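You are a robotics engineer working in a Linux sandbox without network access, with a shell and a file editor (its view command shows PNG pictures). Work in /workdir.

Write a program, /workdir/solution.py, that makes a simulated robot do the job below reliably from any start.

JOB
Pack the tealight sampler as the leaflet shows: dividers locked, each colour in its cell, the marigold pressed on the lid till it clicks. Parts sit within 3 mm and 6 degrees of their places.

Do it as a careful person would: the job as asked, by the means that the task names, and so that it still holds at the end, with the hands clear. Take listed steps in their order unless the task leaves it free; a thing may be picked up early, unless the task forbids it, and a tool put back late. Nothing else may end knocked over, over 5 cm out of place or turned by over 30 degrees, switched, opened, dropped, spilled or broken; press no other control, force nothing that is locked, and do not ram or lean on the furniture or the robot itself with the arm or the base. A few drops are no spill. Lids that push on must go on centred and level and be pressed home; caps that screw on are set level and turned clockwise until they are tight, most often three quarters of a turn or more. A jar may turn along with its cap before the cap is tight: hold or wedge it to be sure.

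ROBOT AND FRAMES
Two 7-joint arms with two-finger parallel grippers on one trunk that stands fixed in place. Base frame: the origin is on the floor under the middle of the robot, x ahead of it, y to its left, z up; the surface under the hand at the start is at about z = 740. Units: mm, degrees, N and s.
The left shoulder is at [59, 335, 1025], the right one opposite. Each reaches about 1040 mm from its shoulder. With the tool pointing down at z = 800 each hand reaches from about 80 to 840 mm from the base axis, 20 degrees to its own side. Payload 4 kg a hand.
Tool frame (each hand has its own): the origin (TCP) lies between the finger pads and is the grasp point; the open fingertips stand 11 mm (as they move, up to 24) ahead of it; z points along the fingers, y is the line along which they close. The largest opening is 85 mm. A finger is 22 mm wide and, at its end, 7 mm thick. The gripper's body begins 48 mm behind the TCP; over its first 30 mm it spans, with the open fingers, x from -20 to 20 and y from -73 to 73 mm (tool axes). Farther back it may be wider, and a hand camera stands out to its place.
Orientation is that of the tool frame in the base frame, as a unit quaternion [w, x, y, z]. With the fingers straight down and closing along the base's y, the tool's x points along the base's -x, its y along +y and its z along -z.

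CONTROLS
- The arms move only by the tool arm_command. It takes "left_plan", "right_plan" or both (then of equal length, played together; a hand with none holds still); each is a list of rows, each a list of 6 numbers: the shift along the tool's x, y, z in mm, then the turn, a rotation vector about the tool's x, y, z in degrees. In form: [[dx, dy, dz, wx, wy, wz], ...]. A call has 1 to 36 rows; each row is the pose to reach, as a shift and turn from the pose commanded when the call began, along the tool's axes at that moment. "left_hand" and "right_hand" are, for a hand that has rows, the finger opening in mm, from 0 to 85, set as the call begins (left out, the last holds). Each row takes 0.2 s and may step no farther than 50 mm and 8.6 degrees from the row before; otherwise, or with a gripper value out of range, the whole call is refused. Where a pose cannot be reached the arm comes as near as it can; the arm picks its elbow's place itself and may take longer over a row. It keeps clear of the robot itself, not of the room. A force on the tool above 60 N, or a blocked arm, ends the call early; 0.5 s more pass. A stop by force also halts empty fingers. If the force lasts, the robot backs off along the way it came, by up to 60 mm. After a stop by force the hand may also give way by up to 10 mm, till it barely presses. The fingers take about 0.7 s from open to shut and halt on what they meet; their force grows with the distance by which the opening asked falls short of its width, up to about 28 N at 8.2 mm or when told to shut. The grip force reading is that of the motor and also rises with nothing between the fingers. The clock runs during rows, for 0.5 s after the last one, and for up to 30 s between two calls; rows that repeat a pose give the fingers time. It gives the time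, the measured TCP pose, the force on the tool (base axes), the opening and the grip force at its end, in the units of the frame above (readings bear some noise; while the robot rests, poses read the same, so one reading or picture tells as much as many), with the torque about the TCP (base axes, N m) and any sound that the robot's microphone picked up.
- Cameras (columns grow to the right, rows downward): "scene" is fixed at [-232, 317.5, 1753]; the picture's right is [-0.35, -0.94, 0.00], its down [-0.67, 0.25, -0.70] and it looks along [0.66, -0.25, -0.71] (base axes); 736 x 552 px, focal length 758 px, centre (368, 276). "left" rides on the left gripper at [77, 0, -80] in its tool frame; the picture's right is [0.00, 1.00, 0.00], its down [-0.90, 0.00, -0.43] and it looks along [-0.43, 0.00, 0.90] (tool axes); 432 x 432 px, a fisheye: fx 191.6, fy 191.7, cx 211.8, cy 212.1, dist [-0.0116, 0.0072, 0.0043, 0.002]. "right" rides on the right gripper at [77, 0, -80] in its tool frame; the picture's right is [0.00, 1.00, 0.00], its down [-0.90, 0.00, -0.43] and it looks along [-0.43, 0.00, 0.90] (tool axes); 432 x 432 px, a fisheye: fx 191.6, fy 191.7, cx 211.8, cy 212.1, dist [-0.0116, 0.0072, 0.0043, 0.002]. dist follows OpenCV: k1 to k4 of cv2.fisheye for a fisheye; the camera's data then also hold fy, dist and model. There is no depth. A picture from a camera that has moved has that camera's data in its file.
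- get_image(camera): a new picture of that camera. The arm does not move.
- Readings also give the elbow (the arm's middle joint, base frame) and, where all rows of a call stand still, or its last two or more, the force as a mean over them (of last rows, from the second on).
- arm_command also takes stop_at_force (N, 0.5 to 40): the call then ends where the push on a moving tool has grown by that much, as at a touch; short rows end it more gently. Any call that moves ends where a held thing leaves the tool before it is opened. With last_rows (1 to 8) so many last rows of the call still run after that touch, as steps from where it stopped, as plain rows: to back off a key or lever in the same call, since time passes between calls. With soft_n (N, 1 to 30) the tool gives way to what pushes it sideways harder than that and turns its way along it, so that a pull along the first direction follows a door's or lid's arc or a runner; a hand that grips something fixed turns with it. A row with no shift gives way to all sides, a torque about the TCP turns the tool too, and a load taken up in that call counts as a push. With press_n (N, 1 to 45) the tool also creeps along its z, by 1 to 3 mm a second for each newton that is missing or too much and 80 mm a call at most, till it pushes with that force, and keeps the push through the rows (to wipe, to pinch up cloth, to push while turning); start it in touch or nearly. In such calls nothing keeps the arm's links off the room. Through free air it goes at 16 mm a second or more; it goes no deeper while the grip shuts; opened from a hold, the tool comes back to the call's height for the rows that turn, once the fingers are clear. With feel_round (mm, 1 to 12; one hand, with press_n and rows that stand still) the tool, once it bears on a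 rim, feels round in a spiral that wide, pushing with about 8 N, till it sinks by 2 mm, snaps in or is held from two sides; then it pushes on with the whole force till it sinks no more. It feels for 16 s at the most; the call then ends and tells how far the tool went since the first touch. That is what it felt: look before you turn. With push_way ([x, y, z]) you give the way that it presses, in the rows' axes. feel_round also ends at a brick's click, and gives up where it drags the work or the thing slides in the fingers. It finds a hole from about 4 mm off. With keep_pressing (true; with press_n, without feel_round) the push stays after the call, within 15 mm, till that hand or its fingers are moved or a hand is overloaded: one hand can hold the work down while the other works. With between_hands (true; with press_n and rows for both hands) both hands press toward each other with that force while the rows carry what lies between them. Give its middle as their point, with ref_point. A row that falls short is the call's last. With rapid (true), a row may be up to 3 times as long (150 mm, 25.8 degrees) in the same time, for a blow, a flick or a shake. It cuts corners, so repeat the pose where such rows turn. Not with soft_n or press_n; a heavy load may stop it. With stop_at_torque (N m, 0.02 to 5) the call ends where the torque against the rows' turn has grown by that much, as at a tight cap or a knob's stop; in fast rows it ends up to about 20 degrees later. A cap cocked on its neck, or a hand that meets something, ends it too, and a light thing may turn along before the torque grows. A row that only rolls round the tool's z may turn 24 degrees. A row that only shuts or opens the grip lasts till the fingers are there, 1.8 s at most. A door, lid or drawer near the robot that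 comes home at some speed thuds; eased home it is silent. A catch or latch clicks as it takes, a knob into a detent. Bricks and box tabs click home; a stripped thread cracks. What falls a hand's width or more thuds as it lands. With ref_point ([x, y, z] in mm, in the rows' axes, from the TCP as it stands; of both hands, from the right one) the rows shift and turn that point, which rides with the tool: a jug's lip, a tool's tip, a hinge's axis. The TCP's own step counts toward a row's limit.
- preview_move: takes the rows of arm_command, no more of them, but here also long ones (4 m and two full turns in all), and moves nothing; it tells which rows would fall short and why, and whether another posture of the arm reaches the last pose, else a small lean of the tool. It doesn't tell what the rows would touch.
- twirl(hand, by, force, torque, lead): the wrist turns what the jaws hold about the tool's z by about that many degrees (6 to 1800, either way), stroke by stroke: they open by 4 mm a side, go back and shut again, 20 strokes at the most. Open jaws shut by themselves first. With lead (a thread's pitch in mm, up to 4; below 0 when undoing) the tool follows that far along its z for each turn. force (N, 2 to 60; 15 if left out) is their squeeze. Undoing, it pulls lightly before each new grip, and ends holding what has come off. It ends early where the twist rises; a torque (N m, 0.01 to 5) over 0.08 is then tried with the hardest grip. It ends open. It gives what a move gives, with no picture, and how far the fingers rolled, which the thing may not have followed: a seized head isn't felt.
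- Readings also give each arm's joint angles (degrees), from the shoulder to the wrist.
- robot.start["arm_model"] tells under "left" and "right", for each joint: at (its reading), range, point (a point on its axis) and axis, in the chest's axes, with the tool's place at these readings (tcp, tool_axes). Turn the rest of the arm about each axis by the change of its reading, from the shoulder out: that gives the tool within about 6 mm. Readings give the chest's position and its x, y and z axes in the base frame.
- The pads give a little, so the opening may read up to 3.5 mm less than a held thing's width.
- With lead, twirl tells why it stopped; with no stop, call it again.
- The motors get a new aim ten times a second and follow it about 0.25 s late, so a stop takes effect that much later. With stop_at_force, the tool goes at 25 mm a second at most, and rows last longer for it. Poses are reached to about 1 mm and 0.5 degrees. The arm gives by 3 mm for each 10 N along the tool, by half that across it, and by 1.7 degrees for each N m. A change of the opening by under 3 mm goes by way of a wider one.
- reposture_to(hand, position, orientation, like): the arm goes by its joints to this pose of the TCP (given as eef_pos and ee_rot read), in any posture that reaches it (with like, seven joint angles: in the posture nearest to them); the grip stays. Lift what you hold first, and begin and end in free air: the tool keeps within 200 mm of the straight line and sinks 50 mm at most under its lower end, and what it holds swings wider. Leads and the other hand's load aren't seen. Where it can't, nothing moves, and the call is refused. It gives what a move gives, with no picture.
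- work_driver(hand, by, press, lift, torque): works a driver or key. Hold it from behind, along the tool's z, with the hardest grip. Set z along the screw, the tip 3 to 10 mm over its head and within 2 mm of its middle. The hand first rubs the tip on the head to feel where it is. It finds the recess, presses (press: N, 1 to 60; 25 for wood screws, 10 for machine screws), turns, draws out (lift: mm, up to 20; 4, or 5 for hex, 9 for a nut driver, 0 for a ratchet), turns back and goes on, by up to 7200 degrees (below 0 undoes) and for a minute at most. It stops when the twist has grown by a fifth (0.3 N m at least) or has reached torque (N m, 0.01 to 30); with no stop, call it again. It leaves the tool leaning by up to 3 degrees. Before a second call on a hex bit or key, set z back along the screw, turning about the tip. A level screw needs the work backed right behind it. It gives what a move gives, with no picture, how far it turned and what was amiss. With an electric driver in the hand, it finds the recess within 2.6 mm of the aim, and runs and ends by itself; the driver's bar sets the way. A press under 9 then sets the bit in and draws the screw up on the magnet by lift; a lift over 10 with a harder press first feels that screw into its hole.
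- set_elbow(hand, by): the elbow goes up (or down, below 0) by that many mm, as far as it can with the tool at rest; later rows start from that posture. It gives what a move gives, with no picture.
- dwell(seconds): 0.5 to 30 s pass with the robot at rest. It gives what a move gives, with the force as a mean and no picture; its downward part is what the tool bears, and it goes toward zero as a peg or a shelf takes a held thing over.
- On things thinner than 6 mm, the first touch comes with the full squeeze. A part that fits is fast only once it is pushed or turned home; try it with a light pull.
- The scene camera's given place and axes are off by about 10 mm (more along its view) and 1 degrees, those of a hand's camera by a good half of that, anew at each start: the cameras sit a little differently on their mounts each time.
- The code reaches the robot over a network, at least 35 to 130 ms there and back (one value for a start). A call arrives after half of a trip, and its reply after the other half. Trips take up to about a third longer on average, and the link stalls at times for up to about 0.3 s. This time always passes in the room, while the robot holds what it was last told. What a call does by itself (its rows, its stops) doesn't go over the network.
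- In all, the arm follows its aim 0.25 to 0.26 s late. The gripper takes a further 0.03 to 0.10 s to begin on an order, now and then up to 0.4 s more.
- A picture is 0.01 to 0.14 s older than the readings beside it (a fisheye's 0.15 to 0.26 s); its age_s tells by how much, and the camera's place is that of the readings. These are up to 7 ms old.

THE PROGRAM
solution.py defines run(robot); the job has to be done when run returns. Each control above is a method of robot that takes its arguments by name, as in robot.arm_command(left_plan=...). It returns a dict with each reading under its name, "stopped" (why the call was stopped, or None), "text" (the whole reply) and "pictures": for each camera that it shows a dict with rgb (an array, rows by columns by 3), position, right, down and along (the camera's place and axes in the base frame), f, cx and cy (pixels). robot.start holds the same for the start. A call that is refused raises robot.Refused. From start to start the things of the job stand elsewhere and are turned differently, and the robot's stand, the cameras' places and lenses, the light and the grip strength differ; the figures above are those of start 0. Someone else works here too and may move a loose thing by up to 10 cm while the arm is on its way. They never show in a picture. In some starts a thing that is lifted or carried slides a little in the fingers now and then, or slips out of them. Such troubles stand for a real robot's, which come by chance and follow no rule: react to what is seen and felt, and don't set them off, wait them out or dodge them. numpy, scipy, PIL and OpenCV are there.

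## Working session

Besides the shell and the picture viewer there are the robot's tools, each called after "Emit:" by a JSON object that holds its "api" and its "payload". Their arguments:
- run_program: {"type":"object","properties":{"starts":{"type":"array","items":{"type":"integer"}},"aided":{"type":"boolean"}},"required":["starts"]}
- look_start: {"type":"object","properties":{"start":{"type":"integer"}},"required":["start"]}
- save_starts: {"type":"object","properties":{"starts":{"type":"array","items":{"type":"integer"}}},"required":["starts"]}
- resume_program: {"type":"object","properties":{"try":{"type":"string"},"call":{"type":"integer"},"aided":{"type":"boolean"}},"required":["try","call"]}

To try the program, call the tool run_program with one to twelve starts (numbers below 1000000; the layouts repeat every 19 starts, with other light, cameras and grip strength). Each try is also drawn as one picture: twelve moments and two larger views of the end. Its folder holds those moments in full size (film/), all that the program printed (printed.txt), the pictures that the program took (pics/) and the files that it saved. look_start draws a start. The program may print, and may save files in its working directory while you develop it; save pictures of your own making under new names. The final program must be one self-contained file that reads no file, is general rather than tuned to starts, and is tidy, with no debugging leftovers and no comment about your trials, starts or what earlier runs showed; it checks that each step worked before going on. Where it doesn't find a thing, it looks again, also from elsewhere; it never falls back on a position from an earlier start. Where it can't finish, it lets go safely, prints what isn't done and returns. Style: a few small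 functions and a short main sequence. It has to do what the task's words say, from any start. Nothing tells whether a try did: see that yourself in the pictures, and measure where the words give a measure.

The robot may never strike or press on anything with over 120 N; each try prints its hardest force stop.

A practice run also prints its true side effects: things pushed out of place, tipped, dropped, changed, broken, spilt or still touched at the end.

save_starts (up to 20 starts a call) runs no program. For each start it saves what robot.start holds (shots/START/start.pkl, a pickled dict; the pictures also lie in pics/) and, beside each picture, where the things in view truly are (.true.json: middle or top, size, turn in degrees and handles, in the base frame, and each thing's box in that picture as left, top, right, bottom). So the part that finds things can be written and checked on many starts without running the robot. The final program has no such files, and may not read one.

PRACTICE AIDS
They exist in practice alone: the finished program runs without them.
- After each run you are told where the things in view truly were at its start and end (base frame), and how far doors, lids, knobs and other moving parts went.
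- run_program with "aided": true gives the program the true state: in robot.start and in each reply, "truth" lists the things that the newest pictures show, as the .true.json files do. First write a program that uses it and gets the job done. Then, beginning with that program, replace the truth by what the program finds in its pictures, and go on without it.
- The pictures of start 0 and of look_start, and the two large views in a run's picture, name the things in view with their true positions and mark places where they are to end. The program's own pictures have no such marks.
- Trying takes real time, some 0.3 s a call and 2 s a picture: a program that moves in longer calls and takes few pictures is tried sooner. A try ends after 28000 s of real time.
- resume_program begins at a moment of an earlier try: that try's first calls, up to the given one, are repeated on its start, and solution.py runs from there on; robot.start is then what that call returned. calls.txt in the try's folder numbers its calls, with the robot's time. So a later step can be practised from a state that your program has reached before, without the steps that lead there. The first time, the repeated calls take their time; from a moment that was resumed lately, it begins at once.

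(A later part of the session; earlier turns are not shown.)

```bash
cd /workdir && cat src/d_arm.py src/e_bench.py
```

```text
# ---------------------------------------------------------------- the arm

SHOULDER, LEFT_SHOULDER = np.array([60.0, -330.0, 1025.0]), np.array([60.0, 335.0, 1025.0])
UPPER_ARM, FOREARM, WRIST_TO_TCP = 421.0, 314.5, 309.5
NEAREST, FARTHEST = 255.0, 728.0
OUT_OF_REACH = 1000.0


def pointing_down(heading, lean=0.0):
    """A tool whose camera side faces the heading and whose fingers lean that way by lean."""
    return spin(heading) @ pitch(-lean) @ roll(180)


def wrist(pose):
    return pose[..., :3, 3] - WRIST_TO_TCP * pose[..., :3, 2] - SHOULDER


def joints(pose):
    """The six angles that bring the tool to a pose with the elbow straight up."""
    reach = wrist(pose)
    span = np.clip(norm(reach, axis=-1), 150, UPPER_ARM + FOREARM - 0.01)
    elbow = np.degrees(np.arccos((span ** 2 - UPPER_ARM ** 2 - FOREARM ** 2) / (2 * UPPER_ARM * FOREARM)))
    lift = np.degrees(np.arccos(reach[..., 2] / norm(reach, axis=-1))
                      - np.arccos((span ** 2 + UPPER_ARM ** 2 - FOREARM ** 2) / (2 * UPPER_ARM * span)))
    rest = pitch(-lift - elbow) @ spin(-bearing(reach)) @ pose @ spin(180)
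    bend = np.degrees(np.arccos(np.clip(rest[..., 2, 2], -1, 1)))
    turn = bearing(rest[..., 2, :2] * (-1, 1))
    return np.stack([bearing(reach), lift, elbow, bearing(rest[..., 2]), bend, turn], -1)


def tool_pose(angles):
    pan, lift, elbow, twist, bend, turn = angles.T
    return (shift(*SHOULDER) @ spin(pan) @ pitch(lift) @ shift(z=UPPER_ARM) @ pitch(elbow) @ shift(z=FOREARM)
            @ spin(twist) @ pitch(bend) @ spin(turn - 180) @ shift(z=WRIST_TO_TCP))


def strain(pose):
    """Nought for an easy pose, growing towards the arm's limits, OUT_OF_REACH or more past them."""
    span = norm(wrist(pose), axis=-1)
    _, lift, _, twist, bend, turn = np.moveaxis(joints(pose), -1, 0)
    used = np.array([1 + (span - FARTHEST) / 40, 1 + (NEAREST - span) / 50, (20 - lift) / 20, (32 - bend) / 20,
                     (bend - 95) / 18, (np.abs(twist) - 60) / 80, (np.abs(turn) - 70) / 75]).clip(0)
    return (used ** 2 + OUT_OF_REACH * (used > 1.001)).sum(0)


def within_reach(poses):
    """The poses, shifted on the level until the wrist can get there."""
    reach = wrist(poses)
    out = norm(reach[..., :2], axis=-1)
    limits = [np.sqrt(np.maximum(span ** 2 - reach[..., 2] ** 2, 1)) for span in (NEAREST, FARTHEST)]
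    return frame(reach * (1, 1, 0) * (np.clip(out, *limits) / out - 1)[..., None]) @ poses


def hand_points(opening):
    """Points on the hand's skin, in the tool frame."""
    tip, half = fingertip(opening), opening / 2
    rings = np.array([(11, half, tip), (11, half + 7, tip), (11, half + 9, tip - 12), (11, half + 12, tip - 25),
                      (14, half + 30, tip - 45), (20, half + 31, -48), (38, 40, -78), (42, 42, -160), (45, 45, -300)])
    camera = [CAMERA + (x, y, z) for x in (-20, 22) for y in (-22, 22) for z in (-20, 18)]
    return np.vstack([rings * (x, y, 1) for x in (-1, 0, 1) for y in (-1, 1)] + camera)


def in_steps(poses, step):
    """A path through the poses, from the second on, in steps that one row may take."""
    path = []
    for start, end in zip(poses, poses[1:]):
        row = as_row(inv(start) @ end)
        count = int(max(norm(row[:3]) / step, norm(row[3:]) / 8)) + 1
        path += [start @ frame(row[:3] * k / count, row[3:] * k / count) for k in range(1, count + 1)]
    return path


class Hand:
    """One hand. pose is where it reads, aim where it is without the joints' play.

    load is the thing it holds, posed in the tool frame; lost is a load that has left the fingers.
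    """

    def __init__(self, robot, side):
        self.robot, self.side, self.lens = robot, side, np.zeros(7)
        self.load = self.lost = None
        self.note(robot.start)

    def note(self, reply, wanted=None):
        turn = Rotation.from_quat(np.roll(reply[self.side + "_ee_rot"], -1)).as_rotvec(degrees=True)
        self.pose = self.aim = frame(reply[self.side + "_eef_pos"], turn)
        self.opening, self.angles = reply[self.side + "_finger_gap"], reply[self.side + "_joint angles"]
        self.stopped, self.heard = reply.get("stopped") or "", reply.get("heard") or ""
        if wanted is not None and not self.stopped and close_by(wanted, self.pose, 2, 0.6):
            error = as_row(inv(wanted) @ self.pose)
            self.aim = wanted @ frame(0.4 * error[:3], 0.4 * error[3:])
        if self.load and (self.opening < 0.5 * GRIPS[self.load.shape].width or "left the tool" in self.stopped):
            self.lost, self.load = Thing(self.load.shape, self.pose @ self.load.pose), None
            raise Trouble(f"the {self.lost.shape.name} left the fingers")

    def follow(self, poses, step=45, opening=None, **options):
        path = in_steps([self.aim, *poses], step)
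        if opening is not None:
            options[self.side + "_hand"] = float(opening)
        for first in range(0, len(path), 36):
            part = path[first:first + 36]
            options[self.side + "_plan"] = [as_row(inv(self.aim) @ pose).tolist() for pose in part]
            self.note(self.robot.arm_command(**options), part[-1])
            if self.stopped:
                break

    def settle(self, pose, step=10):
        self.follow([pose, pose], step)
        self.check_arrival(pose)

    def check_arrival(self, pose):
        if not self.stopped and not close_by(self.pose, pose, 3, 1):
            self.note(self.robot.dwell(seconds=1), pose)
        if self.stopped or not close_by(self.pose, pose, 12, 3):
            raise Trouble("the arm did not get where it was sent")

    def touch(self, pose, beyond=0, force=4):
        """Creeps down to a pose or beyond it, but stops on what it meets. Gives the height left."""
        self.follow([shift(z=-beyond) @ pose], step=2.5, stop_at_force=force)
        return self.pose[2, 3] - pose[2, 3]

    def press(self, force, path, **options):
        """Presses straight down while the tool follows a level path."""
        self.follow(path, press_n=force, push_way=(-self.aim[2, :3]).tolist(), **options)

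    def set_fingers(self, opening):
        self.follow([self.aim] * 2, opening=opening)

    def reposture(self, pose):
        """Goes to a pose by the joints, ending with the elbow up."""
        own_shoulder = shift(*(SHOULDER - LEFT_SHOULDER) * (self.side == "left"))
        pan, lift, elbow, twist, bend, turn = joints(own_shoulder @ pose).tolist()
        self.note(self.robot.reposture_to(
            hand=self.side, position=pose[:3, 3].tolist(), like=[pan, lift, 0, elbow, -twist, bend, -turn],
            orientation=np.roll(Rotation.from_matrix(pose[:3, :3]).as_quat(), 1).tolist()), pose)

    def raise_elbow(self):
        self.note(self.robot.set_elbow(hand=self.side, by=200), self.aim)

    def straighten(self):
        """Takes an easy posture high above the bench."""
        self.reposture(shift(*SHOULDER) @ spin(bearing(self.pose[:3, 3] - SHOULDER)) @ shift(400, 0, 40)
                       @ pointing_down(0))

    def look(self):
        picture = self.robot.get_image(camera=self.side)["pictures"][self.side]
        return View(picture, self.pose, self.opening, self.lens, self.load)

    def points(self):
        return np.vstack([hand_points(self.opening)] + ([self.load.corners()] if self.load else []))


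def park(helper):
    """Swings the left hand round its shoulder, away from the bench."""
    start = helper.pose
    arm = start[:3, 3] - LEFT_SHOULDER
    shares = np.linspace(0, 1, 21)[1:]
    radii = np.interp(shares, (0, 0.4), (norm(arm[:2]), 340))
    heights = np.interp(shares, (0, 0.3), (arm[2], 50))
    helper.follow([shift(*LEFT_SHOULDER) @ spin(bearing(arm) + share * (70 - bearing(arm))) @ shift(radius, 0, height)
                   @ spin(-bearing(arm)) @ shift(*-start[:3, 3]) @ start
                   for share, radius, height in zip(shares, radii, heights)])


# ---------------------------------------------------------------- the bench

CARRY_HEIGHT = 797.0
LEAFLET_LEAN, LEAFLET_HEIGHT = np.radians(25), 290.0
BENCH_END = 615.0  # along the mat from its middle; a wall stands just beyond
LEVEL_SLACK, FREE_SLACK = (6, 6, 0, 0, 0, 3), (5, 5, 4, 4, 4, 3)


def vantage(target, tools, distance):
    """Tool poses, turned as given, whose camera looks on a target from about straight above."""
    angle = np.clip(np.arcsin(tools[..., 2, 0]), np.radians(-10), np.radians(17))
    sight = np.stack([-np.sin(angle), 0 * angle, np.cos(angle)], -1)
    return frame(target[:3, 3] - tools[..., :3, 3]) @ tools @ frame(-CAMERA - distance * sight)


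class Bench:
    """What is known to lie where, and moves of the right hand that keep clear of it."""

    def __init__(self, robot):
        self.robot, self.hand, self.helper = robot, Hand(robot, "right"), Hand(robot, "left")
        self.mat = self.leaflet = self.tray = self.lid = None
        self.racks, self.loose, self.locked, self.failed_grasps = [], [], [], []
        self.served, self.filled, self.closed = set(), set(), False

    def obstacles(self, *left_out):
        things = [self.tray, self.lid, *self.racks, *self.loose]
        return [thing for thing in things if thing and thing not in left_out]

    def leaflet_gap(self, points):
        """How far points lie before or beside the leaflet, which leans back from its foot."""
        x, y, z = np.moveaxis(apply(inv(self.leaflet.pose), points), -1, 0)
        return np.maximum(z * np.sin(LEAFLET_LEAN) - y * np.cos(LEAFLET_LEAN) - 8,
                          np.abs(x) - self.leaflet.shape.length / 2 - 30)

    def end_gap(self, points):
        return BENCH_END - apply(inv(self.mat.pose), points)[..., 0]

    def open_ground(self, points, *others):
        """Which points lie on or by the mat, and not on the given things."""
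        local = apply(inv(self.mat.pose), points)
        free = (np.abs(local[..., 0]) < 650) & (np.abs(local[..., 1] - 50) < 290) & (self.leaflet_gap(points) > 0)
        for thing in filter(None, others):
            free &= thing.outside(points) > 10
        return free

    def effort(self, poses, opening, obstacles):
        """A cost of tool poses: for the arm's strain, tight spots, far turns and earlier failures."""
        points = apply(poses, hand_points(opening))
        gaps = np.min([thing.distance(points) for thing in obstacles]
                      + [self.leaflet_gap(points), self.end_gap(points)], axis=-1)
        turning = 1 - poses[..., :3, 0] @ self.hand.pose[:3, 0]
        repeats = sum((norm(poses[..., :3, 3] - failed[:3, 3], axis=-1) < 15)
                      & (norm(poses[..., :3, :3] - failed[:3, :3], axis=(-1, -2)) < 0.6) for failed in self.failed_grasps)
        return strain(poses) + (((8 - gaps).clip(0) / 4) ** 2).sum(0) + 0.3 * turning + repeats

    def cleared(self, poses):
        """The poses, kept over the bench and raised until hand and load pass over everything."""
        overhang = self.end_gap(apply(poses, self.hand.points())).min(-1).clip(None, 0)
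        poses = frame(np.multiply.outer(overhang, self.mat.pose[:3, 0])) @ poses
        points = apply(poses, self.hand.points())
        x, y, _ = np.moveaxis(apply(inv(self.leaflet.pose), points), -1, 0)
        beside = (np.abs(x) - self.leaflet.shape.length / 2 - 35).clip(0)
        roof = TABLE_TOP + np.minimum((y + 20) / np.tan(LEAFLET_LEAN), LEAFLET_HEIGHT - 6 * beside)
        rise = (np.maximum(roof, CARRY_HEIGHT) - points[..., 2]).max(-1).clip(0)
        return within_reach(frame(np.multiply.outer(rise, (0, 0, 1))) @ poses)

    def travel(self, goal, opening=None):
        """Goes up, over by the joints and down to a pose."""
        hand = self.hand
        if hand.angles[1] < 0 or abs(hand.angles[2]) > 100:
            hand.follow([self.cleared(hand.pose)])
            hand.straighten()
        elif abs(hand.angles[2]) > 20:
            hand.raise_elbow()
        start, end = self.cleared(np.array([hand.pose, goal]))
        count = int(max(norm(end[:3, 3] - start[:3, 3]) / 28, norm(as_row(inv(start) @ end)[3:]) / 5)) + 2
        shares = (1 - np.cos(np.linspace(0, np.pi, count + 1))) / 2
        path = tool_pose(joints(start) + shares[:, None] * (joints(end) - joints(start)))
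        path[:, 2, 3] = start[2, 3] + shares * (end[2, 3] - start[2, 3])
        hand.follow([*self.cleared(path), goal, goal], opening=opening)
        hand.check_arrival(goal)

    def adjust(self, goal):
        """Goes to a pose: straight if it is close by, else by way of free air."""
        if not close_by(self.hand.pose, goal, 15, 10):
            self.travel(goal)
        self.hand.settle(goal)

    def look_from(self, pose):
        self.travel(self.cleared(pose), None if self.hand.load else 85)
        return self.hand.look()

    def look_at(self, target, distance, heading=0.0, lean=0.0):
        """A view of a target; heading counts from the way from the shoulder to it."""
        leans = np.arange(-40, 55, 5)
        wanted = vantage(target, pointing_down(bearing(target[:3, 3] - SHOULDER) + heading, leans), distance)
        poses = self.cleared(wanted)
        shifted = norm(poses[:, :3, 3] - wanted[:, :3, 3], axis=1)
        return self.look_from(poses[np.argmin(strain(poses) + ((leans - lean) / 15) ** 2 + (shifted / 40) ** 2)])

    def look_aside(self, target, distance, offset):
        """A view of a target from an offset along its y axis, with the hand turned so that it stays in the picture."""
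        heading = (bearing(target[:, 1]) - bearing(target[:3, 3] - SHOULDER)) % 180 - 90
        return self.look_at(level(target @ shift(y=offset), target[2, 3]), distance, heading)

    def overview(self):
        """Views of the whole mat and its surroundings."""
        spots = [self.mat.pose @ shift(x, 20) for x in (-380, -125, 125, 380)]
        if apart(spots[-1], self.hand.pose) < apart(spots[0], self.hand.pose):
            spots.reverse()
        across = bearing(self.mat.pose[:, 1])
        return [self.look_at(spot, 340, across - bearing(spot[:3, 3] - SHOULDER), 15) for spot in spots]


# ---------------------------------------------------------------- finding things

def facing_away(pose):
    """The pose or its half turn, whichever has its y axis pointing away from the robot."""
    return pose if pose[:2, 1] @ (pose[:3, 3] - SHOULDER)[:2] > 0 else pose @ spin(180)


def find_mat(bench):
    hand = bench.hand
    views = [View(bench.robot.start["pictures"]["right"], hand.pose, hand.opening, hand.lens)]
    for turn in (-35, 10, 55, None):
        (contrast, pose), = search(MAT, views, shift(550, -200, MAT_TOP), 450)
        pose, quality = fit(MAT, pose, views, (10, 10, 0, 0, 0, 3))
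        if contrast > 0.12 and quality > 0.3:
            bench.mat = Thing(MAT, facing_away(pose))
            bench.leaflet = Thing(replace(LEAFLET, length=900), level(bench.mat.pose @ shift(y=200), TABLE_TOP))
            return
        if turn is not None:
            hand.reposture(shift(*SHOULDER) @ spin(turn) @ shift(430, 0, 50) @ pointing_down(0, 20))
            views = views[1:] + [hand.look()]
    raise Trouble("the mat was not found")


def find_leaflet(bench, views):
    """Narrows the room kept free for the leaflet down to where its foot shows."""
    (contrast, pose), = search(LEAFLET, views, level(bench.mat.pose @ shift(y=290), TABLE_TOP), 200,
                               lambda points: apply(inv(bench.mat.pose), points)[..., 1] > 215)
    if contrast > 0.09:
        bench.leaflet = Thing(LEAFLET, pose if pose[:3, 1] @ bench.mat.pose[:3, 1] > 0 else pose @ spin(180))


def find_lid(bench, views, middle, reach):
    contrast, pose = max((search(RIBBON, views, level(middle, ground + LID.height), reach, bench.open_ground)[0]
                          for ground in np.linspace(MAT_TOP, TRAY_TOP, 3)), key=lambda match: match[0])
    if contrast < 0.08:
        raise Trouble("the lid was not found")
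    bench.lid = bench.lid or Thing(LID, pose)
    bench.lid.pose = pose if pose[:3, 0] @ bench.lid.pose[:3, 0] > 0 else pose @ spin(180)


def find_tray(bench, views, middle, reach):
    (contrast, pose), = search(TRAY, views, level(middle, TRAY_TOP - 4), reach,
                               lambda points: bench.open_ground(points, bench.lid))
    if contrast < 0.07:
        raise Trouble("the tray was not found")
    bench.tray = bench.tray or Thing(TRAY, pose)
    bench.tray.pose = level(pose if pose[:3, 0] @ bench.tray.pose[:3, 0] > 0 else pose @ spin(180), TRAY_TOP)


def find_dividers(bench, views):
    def allowed(points):
        inner = bench.mat.outside(points) < -30
        return inner & np.all([thing.outside(points) > 28 for thing in bench.obstacles()], axis=0)

    bench.racks, bench.loose = [], []
    for shape, (rack, rows) in RACKS.items():
        (contrast, pose), = search(shape, views, level(bench.mat.pose, MAT_TOP + 13), 400, allowed, rows=rows)
        if contrast < 0.05:
            raise Trouble(f"the {shape.name}s were not found")
        bench.racks.append(Thing(rack, level(pose, MAT_TOP + rack.height)))
        bench.loose += [Thing(shape, level(pose, MAT_TOP + 20) @ shift(y=row)) for row in rows]


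def mat_edge(bench, pose):
    """How far a spot lies beyond the mat's nearest edge, and the bearing out over that edge."""
    local = (inv(bench.mat.pose) @ pose)[:2, 3]
    past = np.abs(local) - (MAT.length / 2, MAT.width / 2)
    return past.max(), bearing(bench.mat.pose[:, past.argmax()] * local[past.argmax()])


def resting(bench, shape, pose):
    """How a disc lies at this spot: on the lid, the mat or the table, or leaning on the mat's edge."""
    (beyond, outward), radius = mat_edge(bench, pose), shape.length / 2
    if bench.lid.beside(pose) < 0:
        return level(pose, bench.lid.pose[2, 3] + shape.height)
    if not 0 < beyond < radius:
        return level(pose, shape.height + (MAT_TOP if beyond <= 0 else TABLE_TOP))
    slope = np.arcsin(MAT.height / (radius + beyond))
    top = TABLE_TOP + radius * np.sin(slope) + shape.height * np.cos(slope)
    return shift(*pose[:2, 3], top) @ spin(outward) @ pitch(np.degrees(slope))


def find_discs(bench, views, middle, reach):
    """Renews what is known of the tealights and the marigold round a place, but for those on the tray."""
    def in_sight(thing):
        return (apart(thing.pose, middle) < reach - 5 and (thing.shape is MARIGOLD or bench.tray.beside(thing.pose) > 10)
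                and any(view.sees(thing.corners()).all() for view in views))

    bench.loose = [thing for thing in bench.loose if not (thing.shape.disc and in_sight(thing))]
    for shape, least in [(colour, 0.13) for colour in TEALIGHTS] + [(MARIGOLD, 0.06)]:
        known = [thing for thing in bench.loose if thing.shape is shape]
        known += [bench.tray] * (shape is not MARIGOLD)
        known += [Thing(replace(RIBBON, length=210, width=30), bench.lid.pose)] * (shape is LAVENDER)
        for contrast, pose in search(BLOOM if shape is MARIGOLD else shape, views, level(middle, MAT_TOP + 6), reach,
                                     lambda points: bench.open_ground(points, *known), count=6):
            if contrast > least:
                bench.loose.append(Thing(shape, resting(bench, shape, pose)))


def calibrate(bench):
    """Finds how the camera really sits on the hand, from views of the tray's rim."""
    find_tray(bench, [bench.look_at(bench.tray.pose, 260)], bench.tray.pose, 150)
    views = [bench.look_at(bench.tray.pose, *stance) for stance in
             ((250, -80, 15), (160, -80, -20), (150, -10, 0), (160, 75, 30), (190, 80, -25))]
    pose = bench.tray.pose
    for _ in range(3):
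        pose, quality = fit(TRAY, level(pose, TRAY_TOP), views, (20, 20, 1, 0, 0, 5), (16, 12, 8, 5, 3, 2, 2), calibrate=True)
    if quality < 0.65:
        bench.hand.lens[:] = 0
        raise Trouble("the views of the tray do not agree")
    bench.tray.pose = pose


def survey(bench):
    views = bench.overview()
    find_leaflet(bench, views)
    find_lid(bench, views, bench.mat.pose, 600)
    find_tray(bench, views, bench.mat.pose, 400)
    calibrate(bench)
    bench.mat.pose = fit(MAT, bench.mat.pose, views, (10, 10, 0, 0, 0, 3))[0]
    find_dividers(bench, views)
    find_discs(bench, views, bench.mat.pose, 680)


def measure_tray(bench):
    """Measures the tray anew, and seeks it if it was moved. Gives the view of it."""
    for heading in (0, 40, -40):
        view = bench.look_at(bench.tray.pose, 190, heading)
        pose, quality = fit(TRAY, bench.tray.pose, [view], LEVEL_SLACK)
        if quality > 0.7 and apart(pose, bench.tray.pose) < 10:
            bench.tray.pose = pose
            return view
        find_tray(bench, [bench.look_at(bench.tray.pose, 280, heading)], bench.tray.pose, 150)
    raise Trouble("the tray could not be measured")


def read_cells(bench):
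    """Notes which cells hold their colour. A tealight that lies otherwise on the tray counts as loose."""
    view, tray = measure_tray(bench), bench.tray
    bench.filled = set()
    bench.loose = [thing for thing in bench.loose if thing.shape not in TEALIGHTS or tray.beside(thing.pose) > 10]
    for colour in TEALIGHTS:
        matches = search(colour, [view], level(tray.pose, TRAY_TOP - 3), 130, lambda points: tray.outside(points) < 10, count=5)
        for pose in [pose for contrast, pose in matches if contrast > 0.17]:
            index = np.argmin([apart(pose, tray.pose @ cell) for _, cell in CELLS])
            place = tray.pose @ CELLS[index][1]
            if CELLS[index][0] is colour and apart(pose, place) < 7 and (
                    index in bench.served or fit(colour, place, [view], (3, 3, 0, 0, 0, 0))[1] > 0.75):
                bench.filled.add(index)
            else:
                bench.loose.append(Thing(colour, level(pose, TRAY_TOP + 12)))
    bench.served |= bench.filled


def measure_disc(bench, thing, views):
    """A disc's pose and the fit's quality. One that does not lie plainly flat is tried in many ways."""
    shape = thing.shape
    flat, quality = fit(shape, thing.pose, views, (5, 5, 0, 0, 0, 0))
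    beyond, outward = mat_edge(bench, flat)
    if quality > 0.72 and tilt(flat) < 1 and not -5 < beyond < shape.length / 2 + 5:
        return flat, quality
    spot = shift(*flat[:2, 3], shape.height) @ spin(outward)
    starts = [shift(z=MAT_TOP - 2) @ spot @ pitch(slope) for slope in (0, 14, 26)] + [shift(z=TABLE_TOP) @ spot]
    if quality < 0.6:
        starts += [shift(z=TRAY_TOP) @ spot] + [shift(z=MAT_TOP + 10) @ spot @ spin(way) @ pitch(25) for way in (0, 90, 180, 270)]
    pose, quality = best_fit(shape, starts, views, (5, 5, 5, 10, 10, 0))
    pose = level(pose) if tilt(pose) < 7 else pose
    lowest = Thing(shape, pose).corners()[:, 2].min()
    sinking = min((lowest - ground for ground in (TABLE_TOP, MAT_TOP)), key=abs)
    return shift(z=-sinking * (lowest < MAT_TOP + 4)) @ pose, quality


def measure_tumbled(bench, thing):
    """The middle of a tealight that may lie any way round, with z towards its wick."""
    shape, near = thing.shape, level(thing.pose, TRAY_TOP)
    others = [other for other in bench.loose if other.shape is shape and other is not thing]
    others += [Thing(shape, bench.tray.pose @ cell) for index, (colour, cell) in enumerate(CELLS)
               if colour is shape and index in bench.filled]
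    views = [bench.look_at(near @ spin(way) @ shift(70), 140) for way in (0, 90, 180, 270)]
    middle, quality = fit_blots(shape, near, views, others)
    if quality < 0.4:
        raise Trouble(f"the {shape.name} is not where it was")
    outward = middle[:3, 3] - bench.tray.pose[:3, 3]
    if middle[:3, 2] @ (outward / norm(outward) + (0, 0, 3)) < 0:
        middle = middle @ roll(180)
    view = bench.look_aside(middle @ roll(90), 120, 100)
    return middle if shows_wick(shape, middle @ shift(z=shape.height / 2), view) else middle @ roll(180)


def measure(bench, thing, views):
    """Refines the pose of a thing that lies on the bench."""
    if thing.shape.disc:
        pose, quality = measure_disc(bench, thing, views)
    elif thing.shape is LID:
        starts = [thing.pose @ shift(x, 0, z) for x in (0, -12, 12) for z in (0, -14, 14)]
        pose, quality = best_fit(LID, starts, views, FREE_SLACK)
    else:
        pose, quality = fit(thing.shape, thing.pose, views, LEVEL_SLACK)
    if quality < 0.5:
        raise Trouble(f"the {thing.shape.name} is not where it was")
    thing.pose = pose


def measure_load(hand, view):
    """Notes if the load has slid in the fingers. Tells whether it shows plainly."""
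    load, view = hand.load, View(view.picture, view.tool, view.opening, view.lens)
    expected = view.tool @ load.pose
    reach = 56 if load.shape in RACKS else 7
    starts = [view.tool @ shift(x) @ load.pose for x in range(-reach, reach + 1, 7)]
    pose, quality = best_fit(load.shape, starts, [view], GRIPS[load.shape].play)
    if quality > 0.6 and (load.shape is LID or apart(pose, expected) > 2):
        load.pose = inv(view.tool) @ pose
    return quality > 0.6


def still_there(thing, view):
    pose, quality = fit(thing.shape, thing.pose, [view], (1, 1, 0, 0, 0, 0.3), (4, 3, 2))
    return quality > 0.5 and apart(pose, thing.pose) < 1.6


def find_stud(bench):
    """The stud's foot in the lid's frame: of its two possible corners, the one that shows brass."""
    darkness = []
    for corner in (STUD, -STUD):
        spot = bench.lid.pose @ shift(*corner[:2], 3)
        patch = plan_view([bench.look_at(spot, 140)], level_grid(spot, 9, 0.5), blue)
        darkness.append(1 - ndimage.gaussian_filter(patch, 3)[14:23, 14:23].min() / np.percentile(patch, 80))
    return (STUD, -STUD)[np.argmax(darkness)]


def match_divider(bench, shape, near, distance, reach):
    """Looks for a stray divider from above and from both sides. Gives it and the view from above."""
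    near, tray = level(near, TRAY_TOP), bench.tray.pose
    views = [bench.look_aside(near, distance, side * distance) for side in (0, -0.4, 0.4)]
    known = [thing for thing in bench.loose if thing.shape is shape]
    known += [Thing(shape, tray @ slot) for locked, slot in bench.locked if locked is shape]
    known += [Thing(WALL, tray @ side) for side in SIDES]

    def stray(thing):
        ends = apply(thing.middle(), np.outer((-0.5, 0.5), (shape.length, 0, 0)))
        offsets = [apply(inv(other.middle()), ends) for other in known]
        return ends[:, 2].mean() > MAT_TOP - 9 and all(
            norm(offset[:, 1:], axis=1).max() > 5 or abs(offset[:, 0].mean()) > shape.length for offset in offsets)

    matches, slack = [(0, None)], (8, 5, 6, 8, 6, 3)
    for form in (shape, LYING[shape]):
        for contrast, pose in search(form, views[:1], near, reach, count=3,
                                     allowed=lambda points: np.min([thing.outside(points) for thing in known], axis=0) > 3):
            sight = (pose[:3, 3] - views[0].eye) / (pose[2, 3] - views[0].eye[2])
            starts = [frame(sight * (form.height - drop)) @ pose @ pitch(slope) for drop in (18, 8, -2) for slope in (0, -10, 10)]
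            pose = best_fit(form, starts, views, slack)[0]
            pose, quality = best_fit(form, [pose @ roll(angle) for angle in (0, -20, 20)], views, slack)
            if quality > 0.5 and stray(Thing(form, pose)):
                pose, quality = best_fit(form, [pose @ shift(x) for x in range(-56, 57, 14)], views, slack)
                matches.append((quality + 2 * contrast, Thing(form, pose)))
    return max(matches, key=lambda match: match[0])[1], views[0]


def top_edge_up(shape, thing, view):
    """A found divider as one that stands, or as one that lies with its top edge towards +y."""
    pose = thing.pose
    if thing.shape is shape:
        slant = np.degrees(np.arcsin(pose[2, 1]))
        return Thing(shape, pose @ roll(-slant * (abs(slant) < 20)))
    if abs(pose[2, 1]) > np.sin(np.radians(40)):
        return Thing(shape, pose @ spin(0 if pose[2, 1] > 0 else 180) @ inv(TOPPLED))
    spots = np.array(NOTCHES[shape])[:, None] + np.outer(np.arange(-3, 3.1, 0.5), (1, 0, 0))
    return Thing(thing.shape, min(pose @ spin((0, 180)), key=lambda turned: shape.tone(
        view.sample(view.project(apply(turned, spots)))).min(1).sum()))


def find_fallen(bench, shape, near):
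    """Finds a divider that stands, leans or lies round a place."""
    for distance, reach in ((190, 120), (320, 260)):
        thing, view = match_divider(bench, shape, near, distance, reach)
        if thing:
            thing, view = match_divider(bench, shape, thing.pose, 165, 45)
        if thing:
            return top_edge_up(shape, thing, view)
    raise Trouble(f"the fallen {shape.name} was not found")
```

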